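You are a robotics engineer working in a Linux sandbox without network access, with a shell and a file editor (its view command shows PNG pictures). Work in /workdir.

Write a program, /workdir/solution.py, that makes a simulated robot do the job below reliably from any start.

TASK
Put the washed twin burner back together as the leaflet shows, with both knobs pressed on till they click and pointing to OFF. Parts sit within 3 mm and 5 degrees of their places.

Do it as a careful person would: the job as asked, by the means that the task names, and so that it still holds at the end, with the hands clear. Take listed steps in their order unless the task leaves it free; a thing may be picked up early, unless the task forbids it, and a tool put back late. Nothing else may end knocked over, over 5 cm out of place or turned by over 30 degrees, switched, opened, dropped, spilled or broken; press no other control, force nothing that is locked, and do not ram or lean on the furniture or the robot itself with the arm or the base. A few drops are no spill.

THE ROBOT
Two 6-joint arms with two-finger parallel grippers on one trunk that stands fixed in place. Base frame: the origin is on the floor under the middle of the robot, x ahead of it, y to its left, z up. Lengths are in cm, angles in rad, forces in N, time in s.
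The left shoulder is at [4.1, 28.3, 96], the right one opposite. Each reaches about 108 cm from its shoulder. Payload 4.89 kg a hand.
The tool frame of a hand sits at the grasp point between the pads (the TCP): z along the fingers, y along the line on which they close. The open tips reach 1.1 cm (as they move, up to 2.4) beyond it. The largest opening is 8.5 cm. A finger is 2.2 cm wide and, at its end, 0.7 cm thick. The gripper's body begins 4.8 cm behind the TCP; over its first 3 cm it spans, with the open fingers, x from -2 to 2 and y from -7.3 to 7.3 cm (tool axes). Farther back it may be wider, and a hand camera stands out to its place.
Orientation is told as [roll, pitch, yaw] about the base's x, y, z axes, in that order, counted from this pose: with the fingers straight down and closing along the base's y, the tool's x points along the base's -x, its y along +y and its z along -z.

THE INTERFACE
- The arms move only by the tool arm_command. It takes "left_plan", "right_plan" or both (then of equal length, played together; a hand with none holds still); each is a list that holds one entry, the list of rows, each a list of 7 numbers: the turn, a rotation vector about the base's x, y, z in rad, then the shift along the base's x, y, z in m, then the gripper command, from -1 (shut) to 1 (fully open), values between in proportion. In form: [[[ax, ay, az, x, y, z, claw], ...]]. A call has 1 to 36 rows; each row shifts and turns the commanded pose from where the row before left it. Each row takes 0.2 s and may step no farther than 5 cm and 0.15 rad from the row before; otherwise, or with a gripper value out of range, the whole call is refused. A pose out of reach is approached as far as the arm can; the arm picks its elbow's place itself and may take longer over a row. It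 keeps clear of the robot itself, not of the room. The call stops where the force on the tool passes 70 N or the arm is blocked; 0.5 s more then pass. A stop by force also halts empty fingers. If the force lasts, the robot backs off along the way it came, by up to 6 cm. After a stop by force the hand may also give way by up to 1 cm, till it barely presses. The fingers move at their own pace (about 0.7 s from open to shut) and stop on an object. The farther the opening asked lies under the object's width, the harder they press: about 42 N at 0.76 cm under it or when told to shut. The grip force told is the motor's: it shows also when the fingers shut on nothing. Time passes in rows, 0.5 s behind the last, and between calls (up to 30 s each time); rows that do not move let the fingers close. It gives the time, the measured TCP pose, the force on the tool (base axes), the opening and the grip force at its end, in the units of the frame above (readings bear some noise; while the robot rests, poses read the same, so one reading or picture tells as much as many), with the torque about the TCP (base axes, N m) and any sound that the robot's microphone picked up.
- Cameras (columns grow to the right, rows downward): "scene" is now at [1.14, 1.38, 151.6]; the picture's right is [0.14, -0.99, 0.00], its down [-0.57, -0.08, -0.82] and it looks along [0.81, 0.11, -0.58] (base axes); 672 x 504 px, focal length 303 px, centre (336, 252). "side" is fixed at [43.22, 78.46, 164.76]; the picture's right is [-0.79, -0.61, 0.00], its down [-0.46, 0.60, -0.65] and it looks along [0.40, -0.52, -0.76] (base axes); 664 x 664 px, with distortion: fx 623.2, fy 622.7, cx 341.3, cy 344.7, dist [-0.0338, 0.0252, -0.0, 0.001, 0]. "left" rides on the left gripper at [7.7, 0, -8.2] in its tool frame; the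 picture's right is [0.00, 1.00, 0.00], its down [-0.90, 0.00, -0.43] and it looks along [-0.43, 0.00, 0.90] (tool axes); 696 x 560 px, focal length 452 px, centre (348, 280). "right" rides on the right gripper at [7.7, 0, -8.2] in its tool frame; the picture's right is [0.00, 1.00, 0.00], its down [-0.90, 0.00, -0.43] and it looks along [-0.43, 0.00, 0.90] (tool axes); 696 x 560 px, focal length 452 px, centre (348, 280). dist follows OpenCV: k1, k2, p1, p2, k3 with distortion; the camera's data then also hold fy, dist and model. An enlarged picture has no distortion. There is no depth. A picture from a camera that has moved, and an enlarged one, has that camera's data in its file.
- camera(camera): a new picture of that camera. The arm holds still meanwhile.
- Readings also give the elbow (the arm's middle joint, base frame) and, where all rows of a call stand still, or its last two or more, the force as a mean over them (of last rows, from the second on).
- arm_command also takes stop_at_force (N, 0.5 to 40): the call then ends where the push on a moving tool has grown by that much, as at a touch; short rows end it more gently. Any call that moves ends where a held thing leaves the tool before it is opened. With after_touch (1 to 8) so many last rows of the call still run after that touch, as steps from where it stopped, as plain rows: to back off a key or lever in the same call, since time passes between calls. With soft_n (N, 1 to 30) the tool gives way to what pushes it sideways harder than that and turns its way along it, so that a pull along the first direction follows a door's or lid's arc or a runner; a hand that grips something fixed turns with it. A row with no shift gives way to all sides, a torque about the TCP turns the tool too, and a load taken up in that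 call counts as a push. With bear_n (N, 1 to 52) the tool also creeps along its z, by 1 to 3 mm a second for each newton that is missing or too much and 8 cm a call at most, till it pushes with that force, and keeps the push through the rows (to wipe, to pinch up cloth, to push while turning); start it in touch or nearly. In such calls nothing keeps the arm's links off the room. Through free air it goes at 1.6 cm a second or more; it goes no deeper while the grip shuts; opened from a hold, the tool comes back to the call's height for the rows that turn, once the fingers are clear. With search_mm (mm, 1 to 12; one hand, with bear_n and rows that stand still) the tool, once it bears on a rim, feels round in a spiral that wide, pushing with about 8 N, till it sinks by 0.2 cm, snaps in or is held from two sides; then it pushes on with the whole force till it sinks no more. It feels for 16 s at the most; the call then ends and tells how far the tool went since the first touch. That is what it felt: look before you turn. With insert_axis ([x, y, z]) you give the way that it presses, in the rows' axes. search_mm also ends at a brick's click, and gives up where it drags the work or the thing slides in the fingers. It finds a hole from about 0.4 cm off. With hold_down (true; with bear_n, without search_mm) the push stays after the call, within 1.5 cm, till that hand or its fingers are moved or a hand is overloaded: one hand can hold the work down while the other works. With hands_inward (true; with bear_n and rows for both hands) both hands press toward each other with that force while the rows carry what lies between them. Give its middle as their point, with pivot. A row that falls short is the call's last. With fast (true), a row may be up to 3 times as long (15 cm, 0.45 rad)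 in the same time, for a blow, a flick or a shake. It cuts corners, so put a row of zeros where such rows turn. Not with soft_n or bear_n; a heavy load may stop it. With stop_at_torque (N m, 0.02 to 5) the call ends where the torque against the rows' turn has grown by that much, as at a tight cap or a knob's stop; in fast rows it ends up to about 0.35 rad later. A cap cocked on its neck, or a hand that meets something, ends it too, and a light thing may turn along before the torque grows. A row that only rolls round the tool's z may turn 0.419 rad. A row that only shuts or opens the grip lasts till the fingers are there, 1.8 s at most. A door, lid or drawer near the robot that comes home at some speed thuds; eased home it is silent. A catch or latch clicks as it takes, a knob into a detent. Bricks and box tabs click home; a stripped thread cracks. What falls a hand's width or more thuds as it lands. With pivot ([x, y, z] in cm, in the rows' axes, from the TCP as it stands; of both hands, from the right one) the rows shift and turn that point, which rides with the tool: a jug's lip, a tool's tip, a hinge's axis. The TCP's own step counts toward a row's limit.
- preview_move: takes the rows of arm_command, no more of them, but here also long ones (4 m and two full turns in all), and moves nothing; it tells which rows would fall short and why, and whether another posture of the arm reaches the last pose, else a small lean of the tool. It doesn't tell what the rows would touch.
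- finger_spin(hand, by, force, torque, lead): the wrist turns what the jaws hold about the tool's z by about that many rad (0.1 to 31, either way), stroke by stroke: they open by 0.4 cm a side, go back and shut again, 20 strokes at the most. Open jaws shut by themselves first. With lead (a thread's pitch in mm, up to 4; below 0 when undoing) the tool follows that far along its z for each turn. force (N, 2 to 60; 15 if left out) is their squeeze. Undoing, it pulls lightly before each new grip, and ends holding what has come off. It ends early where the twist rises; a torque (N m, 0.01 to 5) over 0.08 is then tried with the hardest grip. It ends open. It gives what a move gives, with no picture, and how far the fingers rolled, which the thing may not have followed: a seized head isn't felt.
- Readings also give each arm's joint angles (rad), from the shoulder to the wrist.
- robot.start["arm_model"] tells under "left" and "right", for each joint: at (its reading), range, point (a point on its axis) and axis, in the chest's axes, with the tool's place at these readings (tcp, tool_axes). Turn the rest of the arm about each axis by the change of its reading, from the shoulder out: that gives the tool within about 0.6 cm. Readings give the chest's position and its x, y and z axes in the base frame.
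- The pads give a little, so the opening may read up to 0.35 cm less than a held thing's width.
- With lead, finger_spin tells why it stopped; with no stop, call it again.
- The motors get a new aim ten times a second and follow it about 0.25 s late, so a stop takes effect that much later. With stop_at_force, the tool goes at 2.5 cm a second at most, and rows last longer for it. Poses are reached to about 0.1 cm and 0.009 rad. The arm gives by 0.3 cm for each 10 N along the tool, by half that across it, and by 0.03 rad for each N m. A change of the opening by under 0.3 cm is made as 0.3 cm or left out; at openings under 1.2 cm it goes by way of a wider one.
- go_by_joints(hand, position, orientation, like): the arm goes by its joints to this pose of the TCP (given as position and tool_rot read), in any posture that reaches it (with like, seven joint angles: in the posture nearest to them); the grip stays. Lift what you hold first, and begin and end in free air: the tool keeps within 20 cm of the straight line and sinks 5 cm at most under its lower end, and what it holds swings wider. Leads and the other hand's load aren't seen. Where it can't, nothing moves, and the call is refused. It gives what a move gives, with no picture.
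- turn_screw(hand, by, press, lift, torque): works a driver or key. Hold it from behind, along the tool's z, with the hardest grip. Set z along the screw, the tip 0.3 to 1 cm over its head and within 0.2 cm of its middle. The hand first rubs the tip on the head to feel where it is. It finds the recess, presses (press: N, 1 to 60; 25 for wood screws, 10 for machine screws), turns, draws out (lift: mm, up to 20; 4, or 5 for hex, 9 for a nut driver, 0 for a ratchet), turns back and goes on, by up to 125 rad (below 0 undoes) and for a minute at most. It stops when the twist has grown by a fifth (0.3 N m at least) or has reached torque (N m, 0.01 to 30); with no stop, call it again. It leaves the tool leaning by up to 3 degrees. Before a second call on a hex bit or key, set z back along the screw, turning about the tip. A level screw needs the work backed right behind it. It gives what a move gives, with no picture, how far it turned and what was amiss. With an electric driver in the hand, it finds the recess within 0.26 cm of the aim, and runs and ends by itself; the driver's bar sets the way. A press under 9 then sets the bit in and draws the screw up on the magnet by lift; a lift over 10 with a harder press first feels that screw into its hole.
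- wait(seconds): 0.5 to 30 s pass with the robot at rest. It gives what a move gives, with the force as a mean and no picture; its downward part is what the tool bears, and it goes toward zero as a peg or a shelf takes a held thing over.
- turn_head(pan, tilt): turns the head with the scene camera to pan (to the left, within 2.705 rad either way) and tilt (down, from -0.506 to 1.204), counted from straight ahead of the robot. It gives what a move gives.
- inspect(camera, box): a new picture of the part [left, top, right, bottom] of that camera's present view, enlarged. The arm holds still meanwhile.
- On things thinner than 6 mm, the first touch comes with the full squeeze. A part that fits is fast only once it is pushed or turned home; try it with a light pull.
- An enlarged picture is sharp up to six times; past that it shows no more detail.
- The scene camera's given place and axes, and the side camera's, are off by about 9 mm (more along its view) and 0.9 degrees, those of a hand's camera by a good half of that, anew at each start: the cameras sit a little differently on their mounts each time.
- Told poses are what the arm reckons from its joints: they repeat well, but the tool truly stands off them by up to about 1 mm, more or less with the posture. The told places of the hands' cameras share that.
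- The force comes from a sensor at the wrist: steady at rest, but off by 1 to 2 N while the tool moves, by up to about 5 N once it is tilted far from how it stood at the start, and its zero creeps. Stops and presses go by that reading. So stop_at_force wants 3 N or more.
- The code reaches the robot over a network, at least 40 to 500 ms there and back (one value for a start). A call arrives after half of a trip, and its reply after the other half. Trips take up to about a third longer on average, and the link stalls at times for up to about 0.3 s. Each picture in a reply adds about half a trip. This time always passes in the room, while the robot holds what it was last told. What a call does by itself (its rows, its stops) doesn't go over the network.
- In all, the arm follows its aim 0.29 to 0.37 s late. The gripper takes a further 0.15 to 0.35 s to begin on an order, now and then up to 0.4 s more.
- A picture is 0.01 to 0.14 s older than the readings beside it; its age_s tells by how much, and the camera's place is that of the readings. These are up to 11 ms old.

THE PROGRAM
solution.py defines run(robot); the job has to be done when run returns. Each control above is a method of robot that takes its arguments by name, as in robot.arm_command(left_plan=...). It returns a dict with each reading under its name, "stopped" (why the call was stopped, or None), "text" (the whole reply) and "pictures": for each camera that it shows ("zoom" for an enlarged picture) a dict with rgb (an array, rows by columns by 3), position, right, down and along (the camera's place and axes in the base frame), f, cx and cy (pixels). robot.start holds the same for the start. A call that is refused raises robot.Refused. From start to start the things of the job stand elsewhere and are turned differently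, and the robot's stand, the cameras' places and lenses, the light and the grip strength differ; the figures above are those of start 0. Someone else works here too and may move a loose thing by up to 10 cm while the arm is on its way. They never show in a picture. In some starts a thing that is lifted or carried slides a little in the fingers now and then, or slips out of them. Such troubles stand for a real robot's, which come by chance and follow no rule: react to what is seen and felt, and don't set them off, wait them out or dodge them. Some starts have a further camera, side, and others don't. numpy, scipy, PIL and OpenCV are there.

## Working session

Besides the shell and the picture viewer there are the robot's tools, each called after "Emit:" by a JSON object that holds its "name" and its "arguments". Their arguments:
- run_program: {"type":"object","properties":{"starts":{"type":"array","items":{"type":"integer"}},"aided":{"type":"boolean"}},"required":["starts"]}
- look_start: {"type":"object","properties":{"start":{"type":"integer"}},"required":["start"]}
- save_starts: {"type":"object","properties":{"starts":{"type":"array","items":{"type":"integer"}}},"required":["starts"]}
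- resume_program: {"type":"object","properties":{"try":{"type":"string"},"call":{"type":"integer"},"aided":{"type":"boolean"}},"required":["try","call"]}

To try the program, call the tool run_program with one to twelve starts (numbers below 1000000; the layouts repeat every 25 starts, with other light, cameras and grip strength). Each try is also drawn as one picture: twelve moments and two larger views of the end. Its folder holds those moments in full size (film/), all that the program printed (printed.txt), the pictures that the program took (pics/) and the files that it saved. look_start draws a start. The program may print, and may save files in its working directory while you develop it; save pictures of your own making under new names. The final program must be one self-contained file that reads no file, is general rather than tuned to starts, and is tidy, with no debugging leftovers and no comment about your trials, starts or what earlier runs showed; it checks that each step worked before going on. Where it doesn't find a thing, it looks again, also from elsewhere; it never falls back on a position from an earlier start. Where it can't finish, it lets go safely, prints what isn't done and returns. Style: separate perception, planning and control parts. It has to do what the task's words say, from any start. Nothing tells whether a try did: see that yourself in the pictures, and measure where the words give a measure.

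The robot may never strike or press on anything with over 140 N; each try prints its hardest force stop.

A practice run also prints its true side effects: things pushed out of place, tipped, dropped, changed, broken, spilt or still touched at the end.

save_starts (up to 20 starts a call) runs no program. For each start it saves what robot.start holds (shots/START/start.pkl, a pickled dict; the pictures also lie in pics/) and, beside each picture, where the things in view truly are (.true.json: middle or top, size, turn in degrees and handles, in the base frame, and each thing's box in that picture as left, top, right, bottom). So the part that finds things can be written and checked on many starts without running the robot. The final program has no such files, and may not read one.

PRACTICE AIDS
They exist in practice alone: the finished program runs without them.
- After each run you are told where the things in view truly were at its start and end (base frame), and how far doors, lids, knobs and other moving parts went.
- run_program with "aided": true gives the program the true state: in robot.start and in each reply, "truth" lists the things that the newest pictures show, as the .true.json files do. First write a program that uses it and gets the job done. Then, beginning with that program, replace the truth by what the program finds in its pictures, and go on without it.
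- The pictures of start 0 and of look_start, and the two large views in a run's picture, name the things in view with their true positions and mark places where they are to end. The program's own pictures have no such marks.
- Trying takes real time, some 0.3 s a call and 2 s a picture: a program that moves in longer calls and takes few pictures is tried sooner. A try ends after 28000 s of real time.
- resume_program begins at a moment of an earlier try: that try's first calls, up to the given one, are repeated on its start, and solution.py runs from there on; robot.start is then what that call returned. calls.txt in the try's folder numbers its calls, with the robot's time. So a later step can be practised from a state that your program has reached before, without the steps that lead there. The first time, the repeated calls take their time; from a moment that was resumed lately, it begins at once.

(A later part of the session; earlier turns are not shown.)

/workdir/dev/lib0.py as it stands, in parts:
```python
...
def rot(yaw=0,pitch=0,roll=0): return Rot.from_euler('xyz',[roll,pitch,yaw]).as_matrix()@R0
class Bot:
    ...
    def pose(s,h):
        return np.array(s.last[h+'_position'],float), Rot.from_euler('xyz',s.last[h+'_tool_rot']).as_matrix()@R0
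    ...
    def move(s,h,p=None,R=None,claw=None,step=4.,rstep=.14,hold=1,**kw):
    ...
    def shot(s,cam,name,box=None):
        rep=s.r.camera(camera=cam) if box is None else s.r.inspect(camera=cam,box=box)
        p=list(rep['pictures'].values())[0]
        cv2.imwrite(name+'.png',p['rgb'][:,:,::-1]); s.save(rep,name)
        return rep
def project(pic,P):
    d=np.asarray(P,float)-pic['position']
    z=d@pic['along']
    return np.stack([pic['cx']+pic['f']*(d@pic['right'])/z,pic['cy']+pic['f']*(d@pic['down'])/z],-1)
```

Emit:
{"name": "run_program", "arguments": {"starts": [0], "aided": true}}

```text
start 0: the program ran to its end; ended at 11 s after 12 calls; force stops 0; side effects: none; picture: runs/003_start0/film.png
truly, at the start (base frame, cm): twin burner middle [87.9, 7.9, 78.7], turned -86.0 degrees; drip pan middle [68.5, 48.8, 75.0], turned 47.0 degrees; large burner head middle [68.0, 29.9, 75.4], turned 4.0 degrees; large flame ring middle [65.8, 6.1, 74.6], turned 19.0 degrees; large burner cap middle [87.7, 39.1, 74.7], turned -99.0 degrees; round pan stand middle [105.3, 45.6, 76.4], turned 105.0 degrees; drip pan middle [68.1, -29.8, 75.0], turned -124.0 degrees; small burner head middle [67.6, -8.9, 75.4], turned 92.0 degrees; small flame ring middle [67.2, 14.5, 74.6], turned 20.0 degrees; small burner cap middle [85.8, -25.5, 74.7], turned -37.0 degrees; round pan stand middle [99.4, -30.8, 76.4], turned 178.0 degrees; burner knob middle [67.8, 22.0, 75.4], turned -105.0 degrees; burner knob middle [69.1, -2.2, 75.4], turned -70.0 degrees
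truly, at the end (base frame, cm): twin burner middle [87.9, 7.9, 78.7], turned -86.0 degrees; drip pan middle [68.5, 48.8, 75.0], turned 47.0 degrees; large burner head middle [68.0, 29.9, 75.4], turned 4.0 degrees; large flame ring middle [65.8, 6.1, 74.6], turned 19.0 degrees; large burner cap middle [87.7, 39.1, 74.7], turned -99.0 degrees; round pan stand middle [105.3, 45.6, 76.4], turned 105.0 degrees; drip pan middle [68.1, -29.8, 75.0], turned -124.0 degrees; small burner head middle [67.6, -8.9, 75.4], turned 92.0 degrees; small flame ring middle [67.2, 14.5, 74.6], turned 20.0 degrees; small burner cap middle [85.8, -25.5, 74.7], turned -37.0 degrees; round pan stand middle [99.4, -30.8, 76.4], turned 178.0 degrees; burner knob middle [67.8, 22.0, 75.4], turned -105.0 degrees; burner knob middle [69.1, -2.2, 75.4], turned -70.0 degrees; leaflet middle [118.8, 11.6, 87.3], turned -84.0 degrees
0, 'tilt': 0, 'foot_top_z': [74.0, 75.5]}, {'name': 'round pan stand', 'centre': [99.4, -30.8, 76.4], 'size': [16.6, 16.6, 4.8], 'yaw': 178.0, 'tilt': 0, 'foot_top_z': [74.0, 78.8]}, {'name': 'burner knob', 'centre': [67.8, 22.0, 75.4], 'size': [3.6, 3.6, 2.8], 'yaw': -105.0, 'tilt': 0, 'foot_top_z': [74.0, 76.8]}, {'name': 'burner knob', 'centre': [69.1, -2.2, 75.4], 'size': [3.6, 3.6, 2.8], 'yaw': -70.0, 'tilt': 0, 'foot_top_z': [74.0, 76.8]}]
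left -> [ 55.  45. 107.] at [ 54.95  45.04 107.01] [-0.002  0.     0.   ] F [-0.6, -0.1, 0.3] gap 8.53 None []
time_s: 2.2
left_position: [54.95, 45.04, 107.01]
left_tool_rot: [-0.002, 0.0, 0.0]
left_force: [-0.6, -0.1, 0.3]
left_ft_torque: [0.01, -0.1, 0.01]
left_finger_gap: 8.53
left_gripper_force: 0.0
left_joint angles: [-0.34, -0.031, 0.0, 1.789, 1.756, 1.569, -0.34]
left_elbow: [4.99, 40.89, 138.5]
right_position: [53.22, -27.36, 106.69]
right_tool_rot: [-0.002, 0.003, -0.004]
right_force: [-0.4, 0.2, 0.0]
right_ft_torque: [-0.02, -0.05, 0.0]
right_finger_gap: 8.53
right_gripper_force: 0.0
right_joint angles: [0.026, -0.019, 0.0, 1.784, 1.761, 1.573, 0.03]
right_elbow: [5.19, -41.3, 138.5]
left joints allow a turn about the tool's z of: [2.618, -3.316]
chest position: [0.0, 0.01, 96.01]
chest axes: [[1.0, 0.0, 0.0], [0.0, 1.0, 0.0001], [0.0, -0.0001, 1.0]]
head pan, tilt: [0.141, 0.616]
dict_keys(['stopped', 'text', 'time_s', 'left_position', 'left_tool_rot', 'left_force', 'left_ft_torque', 'left_finger_gap', 'left_gripper_force', 'left_joint angles', 'left_elbow', 'right_position', 'right_tool_rot', 'right_force', 'right_ft_torque', 'right_finger_gap', 'right_gripper_force', 'right_joint angles', 'right_elbow', "left joints allow a turn about the tool's z of", 'chest position', 'chest axes', 'head pan, tilt', 'truth', 'pictures'])
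taken dict_keys(['stopped', 'text', 'taken', 'truth', 'pictures'])
6.11 times; it has an f, cx and cy of its own {'position': array([  1.14,   1.38, 151.6 ]), 'right': array([ 0.141, -0.99 ,  0.   ]), 'down': array([-0.5717, -0.0814, -0.8164]), 'along': array([ 0.8082,  0.1151, -0.5775]), 'f': 1850.6, 'cx': 250.5, 'cy': 447.5, 'age_s': 0.035} (504, 672, 3)
left -> [ 85.   8. 108.] at [ 84.9    7.96 107.91] [ 0.002 -0.496 -0.003] F [-1.1, -0.4, 1.1] gap 8.53 None []
left -> [ 92.   8. 104.] at [ 92.08   8.02 104.06] [ 0.    -0.503  0.004] F [-0.7, -0.8, 0.8] gap 8.53 None []
left -> [ 85.   8. 108.] at [ 86.02   8.07 107.39] [-0.002 -0.086 -0.005] F [-1.0, 0.3, 0.0] gap 8.53 None []
```

```bash
cd /workdir; ls runs runs/003_start0 runs/003_start0/*/; cat runs/003_start0/calls.txt
```

```text
runs:
003_start0

runs/003_start0:
calls.txt
film
film.png
leaf0.pkl
leaf0.png
leaf1.pkl
leaf1.png
leaf2.pkl
leaf2.png
leaf3_0.pkl
leaf3_0.png
leaf3_1.pkl
leaf3_1.png
leaf3_2.pkl
leaf3_2.png
leaf3_3.pkl
leaf3_3.png
pics
printed.txt
scene.pkl
scene.png
solution.py

runs/003_start0/film/:
00_0s.png
01_0s.png
02_2s.png
03_2s.png
04_2s.png
05_2s.png
06_8s.png
07_8s.png
08_8s.png
09_8s.png
10_11s.png
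11_11s.png

runs/003_start0/pics/:
000_left.json
000_left.png
000_right.json
000_right.png
000_scene.json
000_scene.png
000_side.json
000_side.png
002_scene.json
002_scene.png
003_zoom.json
003_zoom.png
005_left.json
005_left.png
008_left.json
008_left.png
009_zoom.json
009_zoom.png
010_zoom.json
010_zoom.png
011_zoom.json
011_zoom.png
012_zoom.json
012_zoom.png
1 2.2 s arm_command
2 2.4 s camera
3 2.7 s inspect
4 6.2 s arm_command
5 6.4 s camera
6 8.1 s arm_command
7 8.3 s camera
8 8.6 s inspect
9 8.9 s inspect
10 9.2 s inspect
11 9.5 s inspect
12 11.3 s arm_command
```

View /workdir/runs/003_start0/film.png

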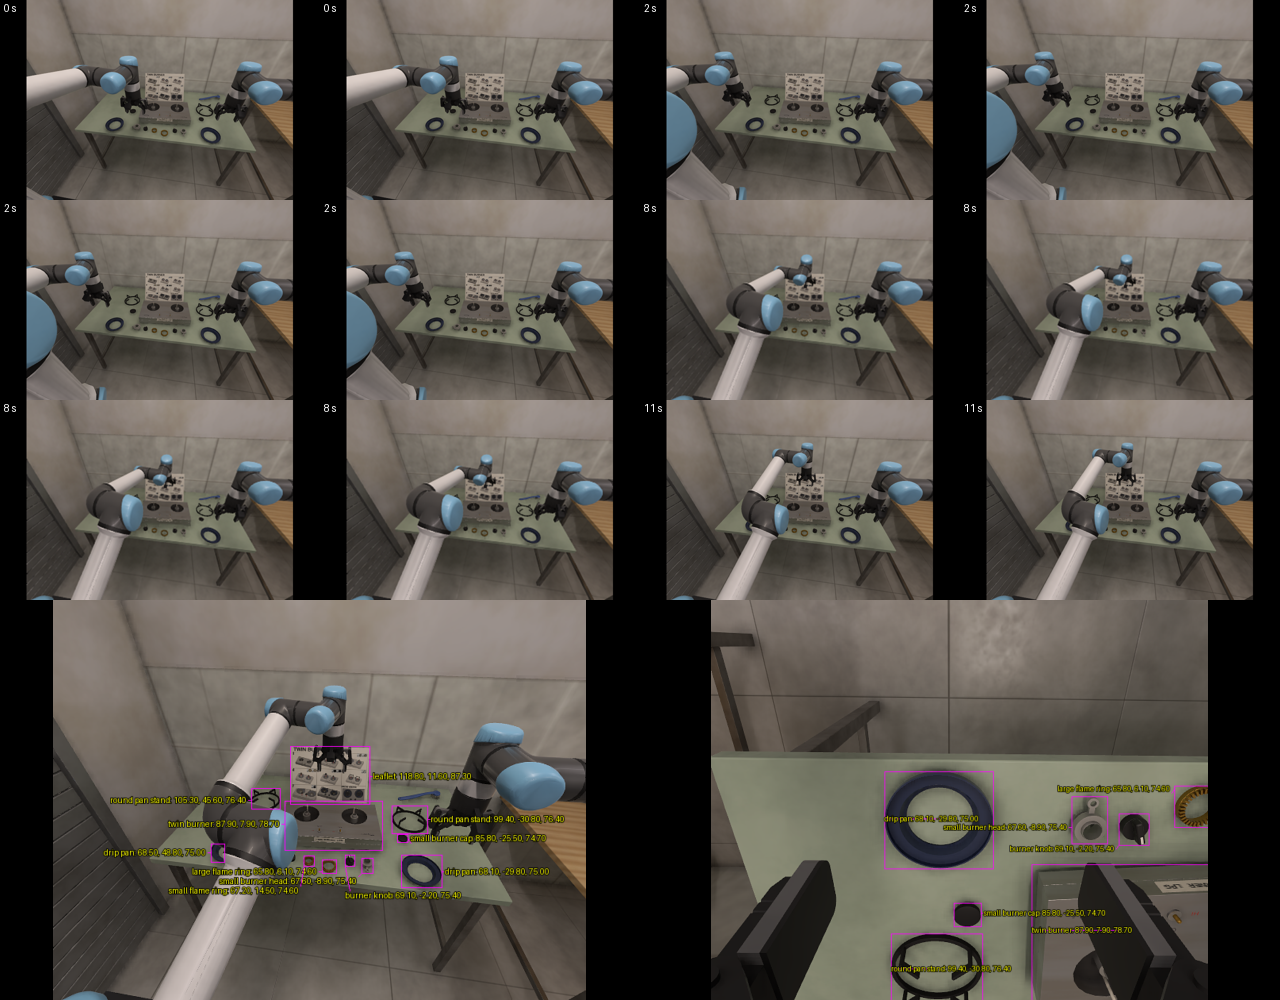

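View /workdir/runs/003_start0/leaf0.png

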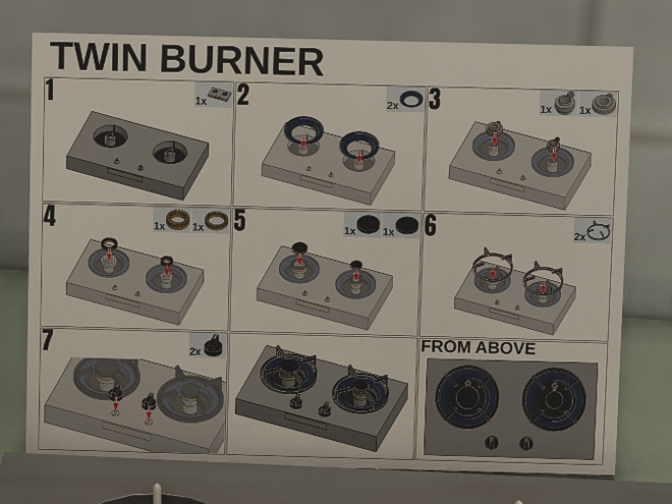

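View /workdir/runs/003_start0/leaf2.png

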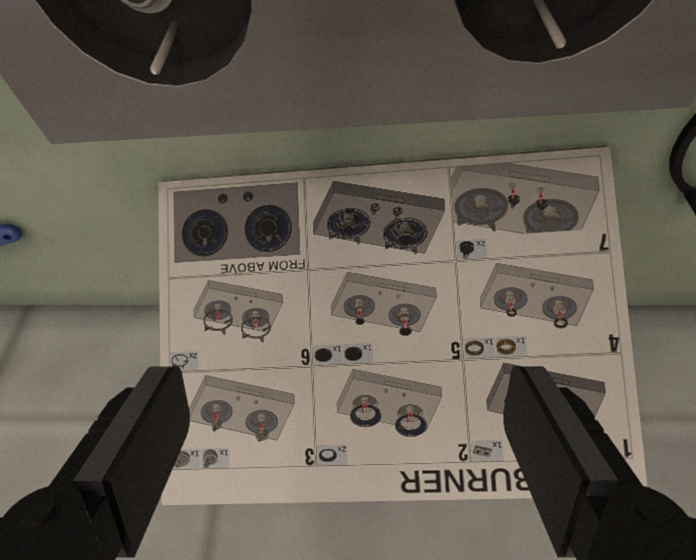

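```bash
cd /workdir; cat dev/lib0.py > solution.py; cat >> solution.py <<'E'
def zoom_at(b,cam,name,P,half):
    pic=b.campic
    u=project(pic,P); dist=(np.array(P)-pic['position'])@pic['along']
    hh=half*pic['f']/dist
    box=[int(max(0,u[0]-hh*1.243)),int(max(0,u[1]-hh)),int(min(696,u[0]+hh*1.243)),int(min(560,u[1]+hh))]
    return b.shot(cam,name,box)
def campose(target,dist,yaw,elev):
    """camera looks at target from dist; elev: angle of view from straight down"""
    R=rot(yaw,0.4444-elev)
    al=R@np.array([-0.43,0,0.903])
    c=np.array(target)-al*dist
    return c-R@np.array([7.7,0,-8.2]),R
def run(robot):
    b=Bot(robot)
    b.move('left',[92,8,104],rot(0,-0.5))
    b.move('left',[92,8,104],rot(0,-0.5))
    b.shot('left','leaf')
    b.shot('left','leafA',[165,170,310,285])
    b.shot('left','leafB',[305,160,455,280])
    b.shot('left','leafC',[445,145,615,280])
    b.shot('left','leafD',[165,265,315,385])
    b.move('left',[75,8,104],rot(0,0))
    T=robot.start['truth']
    def look(name,P,half,dist=22,yaw=0,elev=0.,h='left'):
        p,R=campose(P,dist,yaw,elev)
        b.move(h,p,R,hold=2)
        b.campic=b.shot(h,name+'_full')['pictures'][h]
        zoom_at(b,h,name,P,half)
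    look('wellL',[90,19,80],9,dist=26,elev=0.0)
    look('wellL2',[90,19,80],7,dist=24,elev=0.7)
    look('spind',[80,7.5,82],6,dist=22,elev=0.1)
    look('spind2',[80,7.5,82],6,dist=22,elev=0.8)
    look('wellS',[90,-3,80],7,dist=24,elev=0.7)
    b.move('left',[70,20,100],rot(0,0))
    for i,t in enumerate(T):
        c=t['centre']
        if t['name']=='twin burner' or c[1]<0: continue
        nm=''.join(w[0] for w in t['name'].split())
        s=t['size'][1]
        if nm=='rps':
            b.move('left',[90,45,100],rot(0,0))
            look(nm+'_obl',c,s*0.6,dist=26,elev=0.8)
            b.move('left',[90,45,100],rot(0,0))
            continue
        look(nm+'_top',c,s*0.6,dist=22 if s<10 else 26,elev=0.0)
        look(nm+'_obl',c,s*0.6,dist=22 if s<10 else 26,elev=0.9)
        p,R=b.pose('left'); b.move('left',[p[0],p[1],100],rot(0,0))
E
```

```text
(no output)
```

Emit:
{"name": "run_program", "arguments": {"starts": [0], "aided": true}}

```text
start 0: the program ran to its end; ended at 80 s after 71 calls; force stops 0; side effects: none; picture: runs/004_start0/film.png
truly, at the start (base frame, cm): twin burner middle [87.9, 7.9, 78.7], turned -86.0 degrees; drip pan middle [68.5, 48.8, 75.0], turned 47.0 degrees; large burner head middle [68.0, 29.9, 75.4], turned 4.0 degrees; large flame ring middle [65.8, 6.1, 74.6], turned 19.0 degrees; large burner cap middle [87.7, 39.1, 74.7], turned -99.0 degrees; round pan stand middle [105.3, 45.6, 76.4], turned 105.0 degrees; drip pan middle [68.1, -29.8, 75.0], turned -124.0 degrees; small burner head middle [67.6, -8.9, 75.4], turned 92.0 degrees; small flame ring middle [67.2, 14.5, 74.6], turned 20.0 degrees; small burner cap middle [85.8, -25.5, 74.7], turned -37.0 degrees; round pan stand middle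 [99.4, -30.8, 76.4], turned 178.0 degrees; burner knob middle [67.8, 22.0, 75.4], turned -105.0 degrees; burner knob middle [69.1, -2.2, 75.4], turned -70.0 degrees
truly, at the end (base frame, cm): twin burner middle [87.9, 7.9, 78.7], turned -86.0 degrees; drip pan middle [68.5, 48.8, 75.0], turned 47.0 degrees; large burner head middle [68.0, 29.9, 75.4], turned 4.0 degrees; large flame ring middle [65.8, 6.1, 74.6], turned 19.0 degrees; large burner cap middle [87.7, 39.1, 74.7], turned -99.0 degrees; round pan stand middle [105.3, 45.6, 76.4], turned 105.0 degrees; drip pan middle [68.1, -29.8, 75.0], turned -124.0 degrees; small burner head middle [67.6, -8.9, 75.4], turned 92.0 degrees; small flame ring middle [67.2, 14.5, 74.6], turned 20.0 degrees; small burner cap middle [85.8, -25.5, 74.7], turned -37.0 degrees; round pan stand middle [99.4, -30.8, 76.4], turned 178.0 degrees; burner knob middle [67.8, 22.0, 75.4], turned -105.0 degrees; burner knob middle [69.1, -2.2, 75.4], turned -70.0 degrees
05 -0.256  0.   ] F [-0.8, -0.6, 0.0] gap 8.53 None []
left -> [ 70.  20. 100.] at [70.   20.02 99.96] [0.    0.    0.002] F [-0.4, 0.7, 0.4] gap 8.53 None []
left -> [71.93 48.8  90.29] at [71.92 48.79 90.31] [-0.002  0.443  0.002] F [0.3, 1.0, -0.4] gap 8.53 None []
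left -> [58.65 48.8  87.19] at [58.66 48.79 87.16] [ 0.007 -0.455 -0.005] F [-1.0, -0.4, 0.8] gap 8.53 None []
left -> [ 58.66  48.79 100.  ] at [ 58.65  48.83 100.04] [0.003 0.002 0.   ] F [-0.4, 0.2, 0.0] gap 8.53 None []
left -> [71.43 29.9  86.69] at [71.44 29.86 86.63] [ 0.     0.438 -0.002] F [0.5, 1.0, -0.7] gap 8.53 None []
left -> [61.29 29.9  85.1 ] at [61.35 30.   85.1 ] [-0.007 -0.448  0.005] F [-1.0, -0.4, 0.7] gap 8.53 None []
left -> [ 61.35  30.   100.  ] at [ 61.3   29.95 100.06] [ 0.004 -0.004  0.002] F [-0.2, 0.5, -0.5] gap 8.53 None []
left -> [69.23  6.1  85.89] at [69.19  6.14 85.82] [ 0.     0.45  -0.001] F [0.6, 1.3, -0.6] gap 8.53 None []
left -> [59.09  6.1  84.3 ] at [59.18  6.07 84.31] [-0.001 -0.461 -0.002] F [-0.4, -0.2, 1.0] gap 8.53 None []
left -> [ 59.18   6.07 100.  ] at [ 59.12   6.06 100.02] [0.    0.001 0.002] F [-0.3, -0.2, -0.1] gap 8.53 None []
left -> [91.13 39.1  85.99] at [86.76 34.63 87.76] [-0.001  0.379 -0.002] F [0.1, 0.5, -0.5] gap 8.53 None []
left -> [80.99 39.1  84.4 ] at [80.9  39.1  84.46] [-0.002 -0.454  0.   ] F [-0.7, -0.6, 0.8] gap 8.53 None []
left -> [ 80.9  39.1 100. ] at [ 80.85  39.07 100.06] [-0.002 -0.002 -0.002] F [-1.0, 0.8, -0.3] gap 8.53 None []
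left -> [ 90.  45. 100.] at [90.06 44.99 99.97] [0.004 0.002 0.003] F [-0.5, 0.4, 0.0] gap 8.53 None []
left -> [96.72 45.6  89.51] at [96.7  45.59 89.51] [ 0.004 -0.352  0.004] F [-1.3, -1.1, 0.5] gap 8.53 None []
left -> [ 90.  45. 100.] at [ 89.96  45.03 100.01] [-0.005 -0.004  0.   ] F [-0.7, 0.5, 0.3] gap 8.53 None []
left -> [70.63 14.5  85.89] at [70.72 14.5  85.86] [ 0.002  0.445 -0.002] F [0.0, 1.3, -0.2] gap 8.53 None []
left -> [60.49 14.5  84.3 ] at [60.47 14.51 84.36] [ 0.002 -0.456 -0.005] F [-1.4, -0.1, 0.4] gap 8.53 None []
left -> [ 60.47  14.51 100.  ] at [60.44 14.5  99.99] [-0.005 -0.002  0.004] F [-0.3, 0.0, -0.4] gap 8.53 None []
left -> [71.23 22.   86.69] at [71.24 22.08 86.68] [ 0.002  0.445 -0.004] F [0.5, 0.9, -0.8] gap 8.53 None []
left -> [61.09 22.   85.1 ] at [61.08 21.98 85.07] [ 0.002 -0.455  0.002] F [-0.8, -0.3, 0.3] gap 8.53 None []
left -> [ 61.08  21.98 100.  ] at [ 61.15  21.93 100.03] [-0.002  0.     0.   ] F [-0.4, 0.2, -0.3] gap 8.53 None []
```

```bash
cd /workdir; cat > dev/mont.py <<'E'
import sys,cv2,numpy as np,os
def mont(files,out,cols=2,w=696,gamma=0.8,rot180=False):
    ims=[]
    for f in files:
        im=cv2.imread(f) if isinstance(f,str) else f
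        if rot180: im=im[::-1,::-1]
        h=int(w*560/696)
        s=min(w/im.shape[1],h/im.shape[0])
        im=cv2.resize(im,None,fx=s,fy=s,interpolation=cv2.INTER_AREA if s<1 else cv2.INTER_CUBIC)
        c=np.zeros((h,w,3),np.uint8); c[:min(h,im.shape[0]),:min(w,im.shape[1])]=im[:h,:w]
        c=(255*(c/255.)**gamma).astype(np.uint8)
        if isinstance(f,str): cv2.putText(c,os.path.basename(f),(4,14),0,0.5,(0,255,255),1)
        ims.append(c)
    while len(ims)%cols: ims.append(ims[0]*0)
    cv2.imwrite(out,np.vstack([np.hstack(ims[i:i+cols]) for i in range(0,len(ims),cols)]))
if __name__=='__main__':
    mont(sys.argv[5:],sys.argv[1],int(sys.argv[2]),int(sys.argv[3]),float(sys.argv[4]))
E
R=runs/004_start0; head -c 3000 $R/printed.txt; python3 - <<'E'
import sys; sys.path.insert(0,'dev')
from mont import mont
R='runs/004_start0/'
mont([R+f'leaf{x}.png' for x in 'ABCD'],'view/a.png',2,696,0.7,True)
mont([R+f'{x}.png' for x in ['wellL','wellL2','spind','spind2','wellS','rps_obl']],'view/b.png',2,696,0.7)
mont([R+f'{x}_{y}.png' for x in ['dp','lbh','lfr','lbc','sfr','bk'] for y in ['top','obl']],'view/c.png',4,450,0.7)
E
```

```text
left -> [ 92.   8. 104.] at [ 91.96   8.   103.97] [-0.003 -0.496  0.002] F [-1.1, -0.2, 1.1] gap 8.53 None []
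left -> [ 92.   8. 104.] at [ 92.01   8.   103.99] [ 0.003 -0.503 -0.004] F [-1.0, -0.7, 0.1] gap 8.53 None []
left -> [ 75.   8. 104.] at [ 75.06   8.01 104.02] [0.    0.    0.004] F [-0.1, -0.1, 0.1] gap 8.53 None []
left -> [93.43 19.   95.29] at [83.32 13.1  99.96] [0.002 0.196 0.002] F [-0.2, 0.7, -0.4] gap 8.53 None []
left -> [84.06 19.   92.37] at [84.   18.99 92.38] [-0.005 -0.253  0.   ] F [-0.7, -0.4, 1.0] gap 8.53 None []
left -> [82.28  7.5  93.58] at [82.53  9.08 93.36] [0.003 0.257 0.002] F [0.3, 0.7, 0.0] gap 8.53 None []
left -> [74.29  7.5  92.32] at [74.2   7.48 92.33] [ 0.002 -0.351 -0.005] F [-0.9, -0.4, 1.0] gap 8.53 None []
left -> [84.06 -3.   92.37] at [84.03 -2.96 92.35] [-0.005 -0.256  0.   ] F [-0.8, -0.6, 0.0] gap 8.53 None []
left -> [ 70.  20. 100.] at [70.   20.02 99.96] [0.    0.    0.002] F [-0.4, 0.7, 0.4] gap 8.53 None []
left -> [71.93 48.8  90.29] at [71.92 48.79 90.31] [-0.002  0.443  0.002] F [0.3, 1.0, -0.4] gap 8.53 None []
left -> [58.65 48.8  87.19] at [58.66 48.79 87.16] [ 0.007 -0.455 -0.005] F [-1.0, -0.4, 0.8] gap 8.53 None []
left -> [ 58.66  48.79 100.  ] at [ 58.65  48.83 100.04] [0.003 0.002 0.   ] F [-0.4, 0.2, 0.0] gap 8.53 None []
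left -> [71.43 29.9  86.69] at [71.44 29.86 86.63] [ 0.     0.438 -0.002] F [0.5, 1.0, -0.7] gap 8.53 None []
left -> [61.29 29.9  85.1 ] at [61.35 30.   85.1 ] [-0.007 -0.448  0.005] F [-1.0, -0.4, 0.7] gap 8.53 None []
left -> [ 61.35  30.   100.  ] at [ 61.3   29.95 100.06] [ 0.004 -0.004  0.002] F [-0.2, 0.5, -0.5] gap 8.53 None []
left -> [69.23  6.1  85.89] at [69.19  6.14 85.82] [ 0.     0.45  -0.001] F [0.6, 1.3, -0.6] gap 8.53 None []
left -> [59.09  6.1  84.3 ] at [59.18  6.07 84.31] [-0.001 -0.461 -0.002] F [-0.4, -0.2, 1.0] gap 8.53 None []
left -> [ 59.18   6.07 100.  ] at [ 59.12   6.06 100.02] [0.    0.001 0.002] F [-0.3, -0.2, -0.1] gap 8.53 None []
left -> [91.13 39.1  85.99] at [86.76 34.63 87.76] [-0.001  0.379 -0.002] F [0.1, 0.5, -0.5] gap 8.53 None []
left -> [80.99 39.1  84.4 ] at [80.9  39.1  84.46] [-0.002 -0.454  0.   ] F [-0.7, -0.6, 0.8] gap 8.53 None []
left -> [ 80.9  39.1 100. ] at [ 80.85  39.07 100.06] [-0.002 -0.002 -0.002] F [-1.0, 0.8, -0.3] gap 8.53 None []
left -> [ 90.  45. 100.] at [90.06 44.99 99.97] [0.004 0.002 0.003] F [-0.5, 0.4, 0.0] gap 8.53 None []
left -> [96.72 45.6  89.51] at [96.7  45.59 89.51] [ 0.004 -0.352  0.004] F [-1.3, -1.1, 0.5] gap 8.53 None []
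left -> [ 90.  45. 100.] at [ 89.96  45.03 100.01] [-0.005 -0.004  0.   ] F [-0.7, 0.5, 0.3] gap 8.53 None []
left -> [70.63 14.5  85.89] at [70.72 14.5  85.86] [ 0.002  0.445 -0.002] F [0.0, 1.3, -0.2] gap 8.53 None []
left -> [60.49 14.5  84.3 ] at [60.47 14.51 84.36] [ 0.002 -0.456 -0.005] F [-1.4, -0.1, 0.4] gap 8.53 None []
left -> [ 60.47  14.51 100.  ] at [60.44 14.5  99.99] [-0.005 -0.002  0.004] F [-0.3, 0.0, -0.4] gap 8.53 None []
left -> [71.23 2
```

View /workdir/view/a.png

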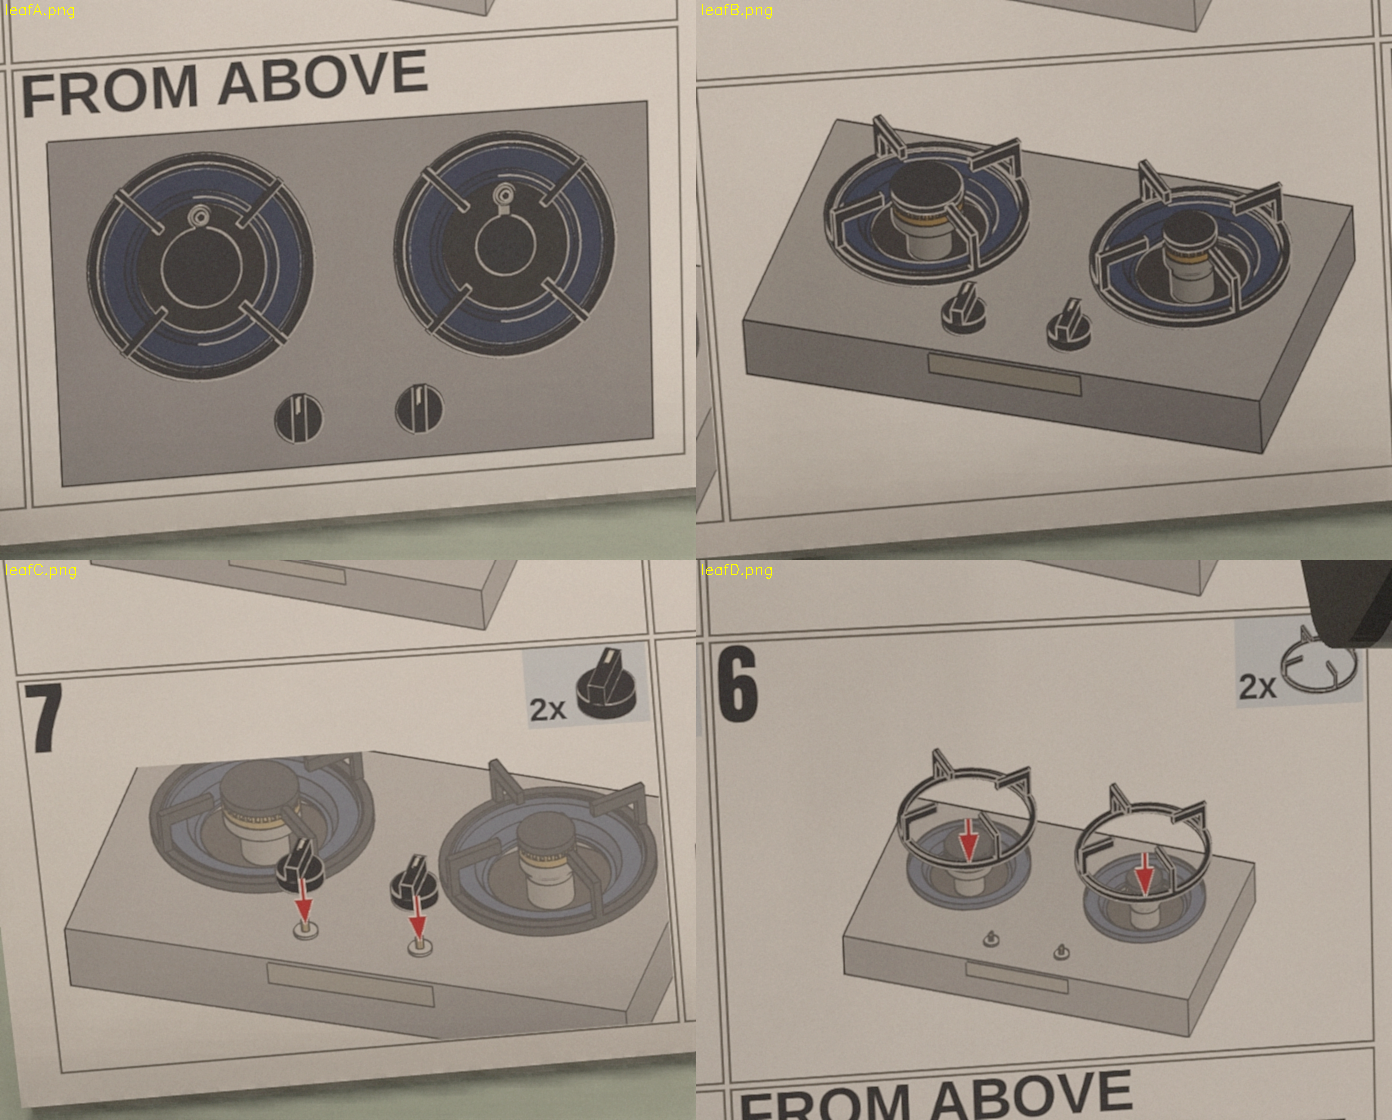

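View /workdir/view/b.png

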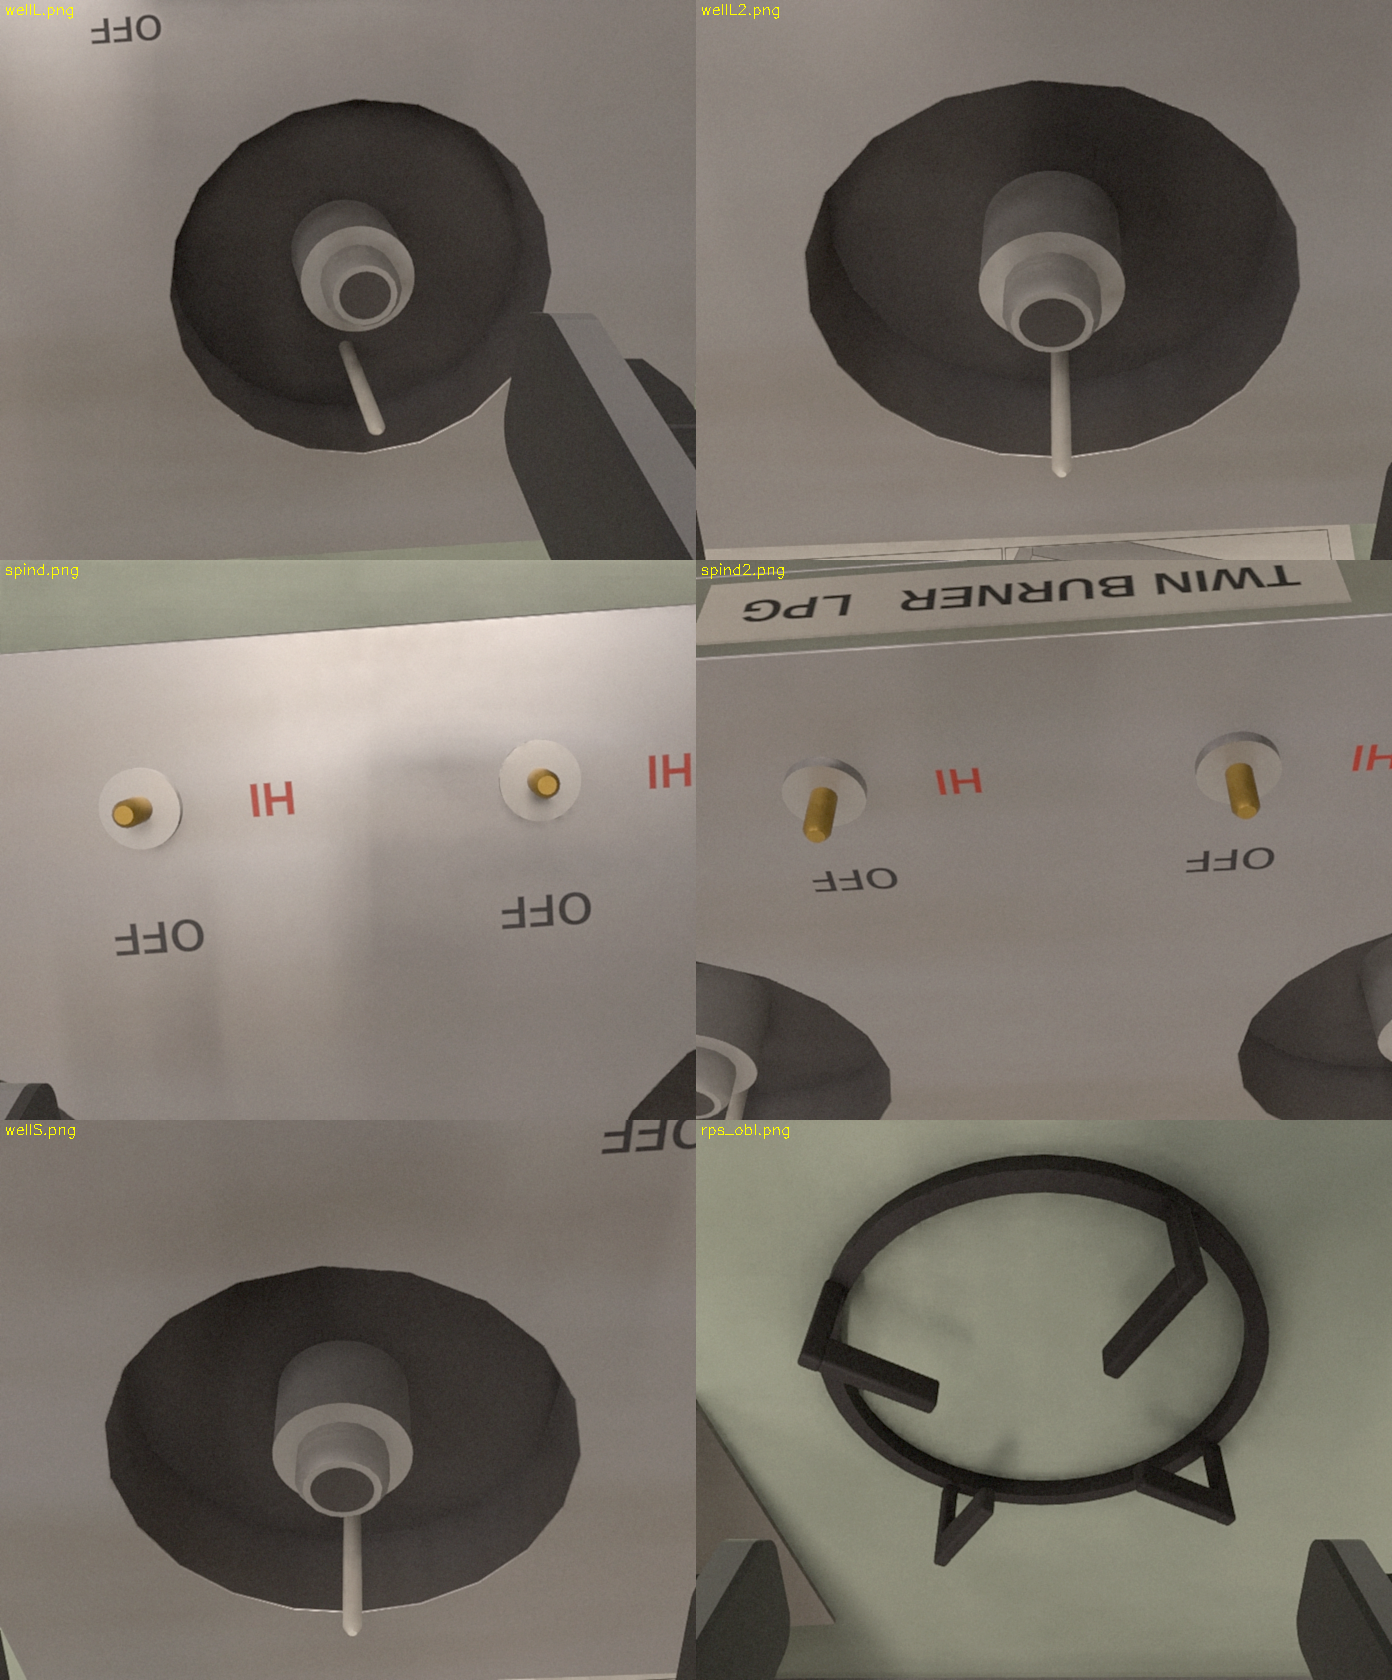

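View /workdir/view/c.png

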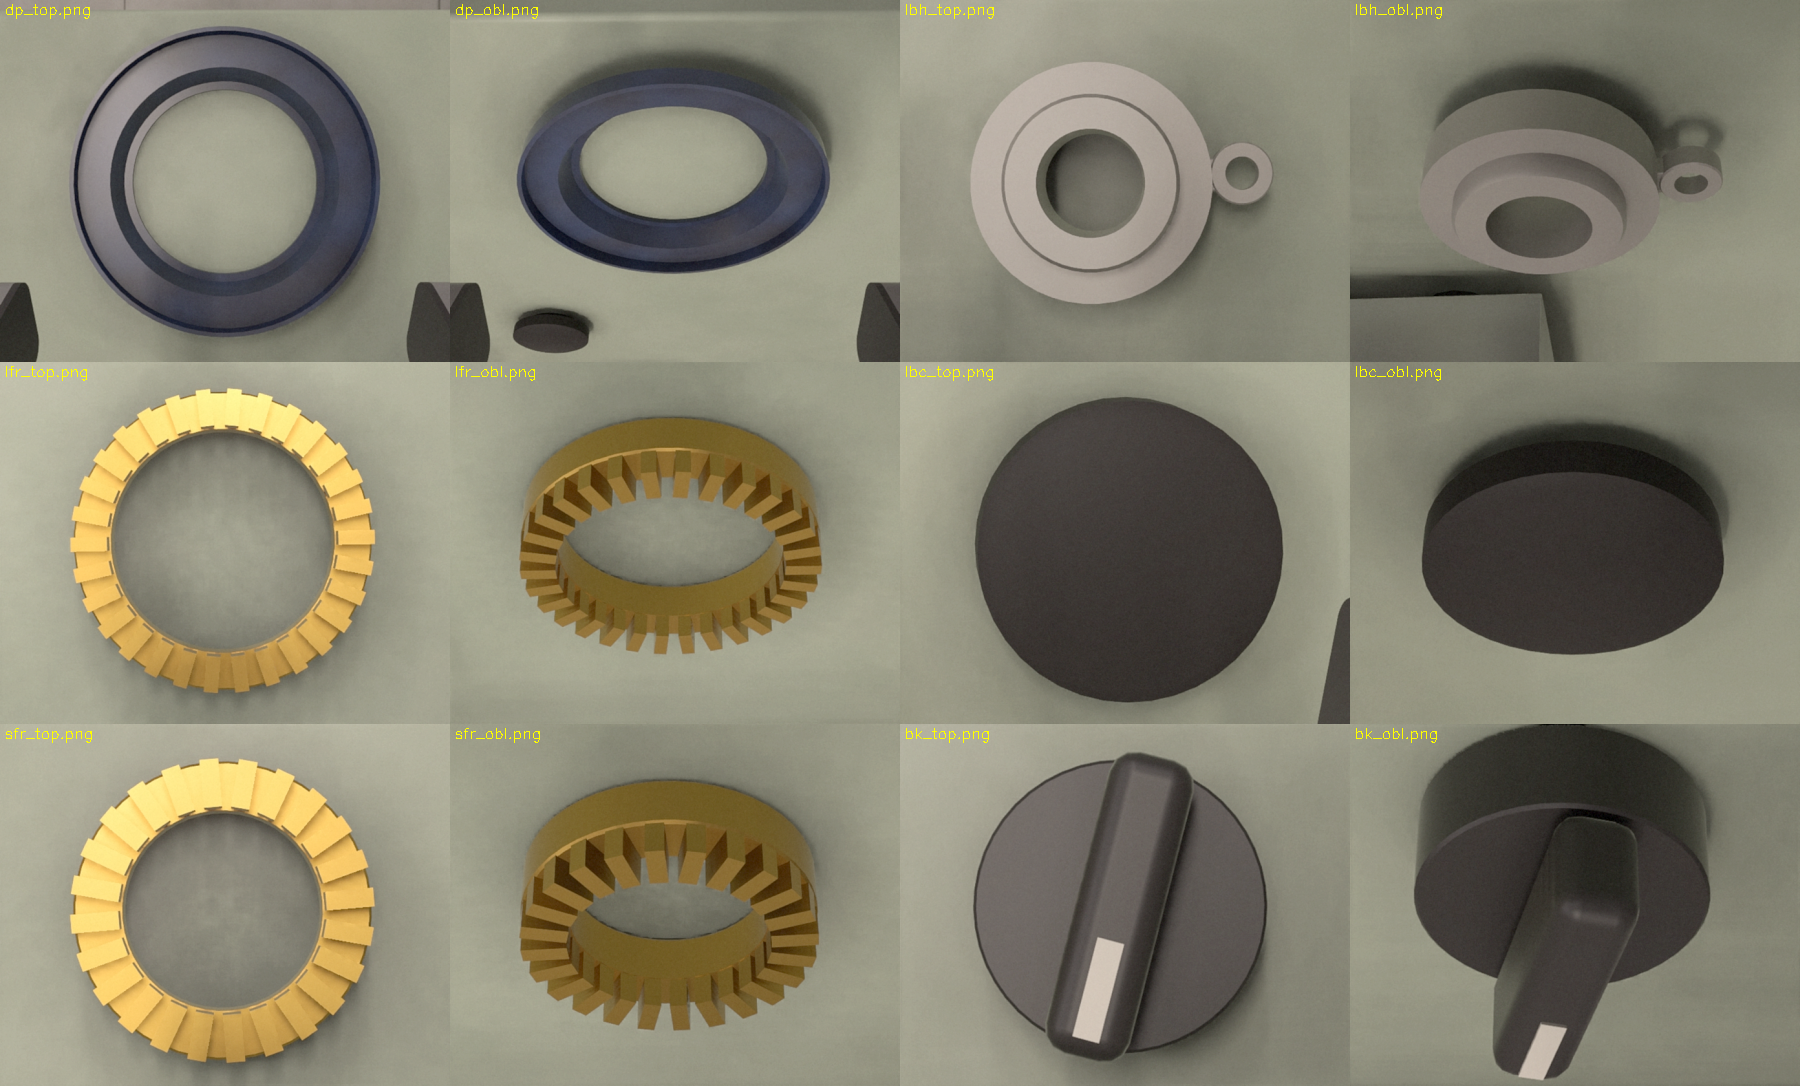

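```bash
cd /workdir; cat >> dev/lib0.py <<'E'
def ik(h,p,R):
    s=1 if h=='left' else -1
    base=np.array([6,42.*s,96.]); z=R[:,2]
    P5=np.asarray(p)-24.2*z-base
    rho=math.hypot(P5[0],P5[1]); phi=math.atan2(P5[1],P5[0])+s*math.asin(min(1,13.4/rho))
    n=np.array([-math.sin(phi),math.cos(phi),0]); u=np.array([math.cos(phi),math.sin(phi),0])
    w=np.cross(z,n); w/=np.linalg.norm(w)
    P4=P5-10*w
    D=math.hypot(P4@u,P4[2])
    q=math.atan2(np.cross(w,-R[:,0])@(-z),w@-R[:,0])
    return D,q
def goto(b,h,p,az,tilt,claw=None,step=4.5,**kw):
    st=b.__dict__.setdefault('st',{})
    p0,Ra=b.pose(h)
    az0,t0=st.get(h,(0.,0.))
    if claw is not None: b.claw[h]=claw
    p=np.array(p,float)
    n=max(1,int(math.ceil(max(np.linalg.norm(p-p0)/step,math.hypot(az-az0,tilt-t0)/0.135))))
    rows=[]; Rp=Ra
    for i in range(1,n+1):
        R=rot(az0+(az-az0)*i/n,t0+(tilt-t0)*i/n)
        rows.append([*map(float,Rot.from_matrix(R@Rp.T).as_rotvec()),*map(float,(p-p0)/n/100),b.claw[h]]); Rp=R
    for i in range(0,len(rows),36):
        rep=b.r.arm_command(**{h+'_plan':[rows[i:i+36]]},**kw); b.last=rep
        if rep['stopped']: break
    st[h]=(az,tilt)
    pp,RR=b.pose(h)
    print(h,np.round(p,2),round(az,2),round(tilt,2),'ik',np.round(ik(h,p,rot(az,tilt)),2),'err',np.round(pp-p,2),np.round(Rot.from_matrix(RR@rot(az,tilt).T).as_rotvec(),3),'F',rep[h+'_force'],'gap',rep[h+'_finger_gap'],'q7',rep[h+'_joint angles'][6],'t',rep['time_s'],rep['stopped'])
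    return rep
def viewpose(target,dist,az,tilt):
    R=rot(az,tilt)
    c=np.array(target)-(R@np.array([-0.43,0,0.903]))*dist
    return c-R@np.array([7.7,0,-8.2])
def zoom_at(b,cam,name,P,half):
    pic=b.campic
    u=project(pic,P); dist=(np.array(P)-pic['position'])@pic['along']
    hh=half*pic['f']/dist
    box=[int(max(0,u[0]-hh*1.243)),int(max(0,u[1]-hh)),int(min(696,u[0]+hh*1.243)),int(min(560,u[1]+hh))]
    return b.shot(cam,name,box)
E
cat dev/lib0.py > solution.py; cat >> solution.py <<'E'
def run(robot):
    b=Bot(robot)
    goto(b,'left',[70,25,100],0,0)
    def raw(rows,tag,**kw):
        rep=robot.arm_command(left_plan=[rows],**kw); b.last=rep
        print(tag,rep['left_position'],rep['left_tool_rot'],rep['time_s'],rep['left_force'])
    Z=[0,0,0,0,0,0,1]
    for i in range(3): raw([Z],'zero')
    for i in range(2): raw([Z]*4,'zero4')
    for i in range(5): raw([[0,0,0,0.0002,0,0,1]],'x+.02')
    for i in range(5): raw([[0,0,0,0.001,0,0,1]],'x+.1')
    for i in range(6): raw([[0,0,0,0,0,-0.01,1]],'z-1')
    for i in range(3): raw([[0,0,0,0,0,0.01,1],Z,Z],'z+1')
    for i in range(4): raw([[0,0,0,0,0,-0.002,1]]*5,'z-1 slow',stop_at_force=5)
    r=robot.wait(seconds=1); print(r['left_position'],r['left_tool_rot'])
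    k=0
    for tgt,dist,az,tilt in [([84,12,80],30,0,0),([84,12,80],22,0,-0.3),([84,14,80],28,-1.5,0),([84,14,80],28,-2.7,0.4),([84,14,80],22,-2.7,0.1),([82,14,80],25,-1.5,0.4),([82,14,80],25,0,0.15),([84,14,80],28,1.5,0),([82,14,80],25,1.5,0.4),([86,12,80],30,2.5,0.45),([90,19,80],18,2.6,0.45),([90,-3,80],18,2.4,0.5),([79,8,80],16,2.4,0.45)]:
        goto(b,'left',viewpose(tgt,dist,az,tilt),az,tilt)
        b.shot('left',f'calL{k}'); k+=1
    goto(b,'left',[60,50,105],0,0)
    k=0
    for tgt,dist,az,tilt in [([84,2,80],30,0.3,-0.2),([84,2,80],22,0.3,-0.4),([80,0,80],28,1.8,0.2),([84,0,80],28,3.0,0.45),([80,0,80],28,-1.2,0.1),([84,2,80],28,-2.3,0.45),([90,-3,80],18,-2.3,0.55)]:
        if az==-1.2: goto(b,'right',[70,-10,100],0.5,0)
        goto(b,'right',viewpose(tgt,dist,az,tilt),az,tilt)
        b.shot('right',f'calR{k}'); k+=1
    goto(b,'right',[60,-20,105],0,0)
    # the grippers look at each other
    goto(b,'left',[62,18,102],0,0)
    goto(b,'left',[62,18,102],math.pi/2,0)
    goto(b,'right',[62,-10,104],math.pi/2,-1.0)
    for c in (1,0.4,-1):
        b.move('left',claw=c,hold=5)
        b.shot('right',f'gripA{c}')
    goto(b,'left',[62,18,102],0,0,claw=1)
    b.shot('right',f'gripB')
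    goto(b,'left',[62,18,102],-math.pi/2,0,claw=1)
    b.shot('right',f'gripC')
E
```

```text
(no output)
```

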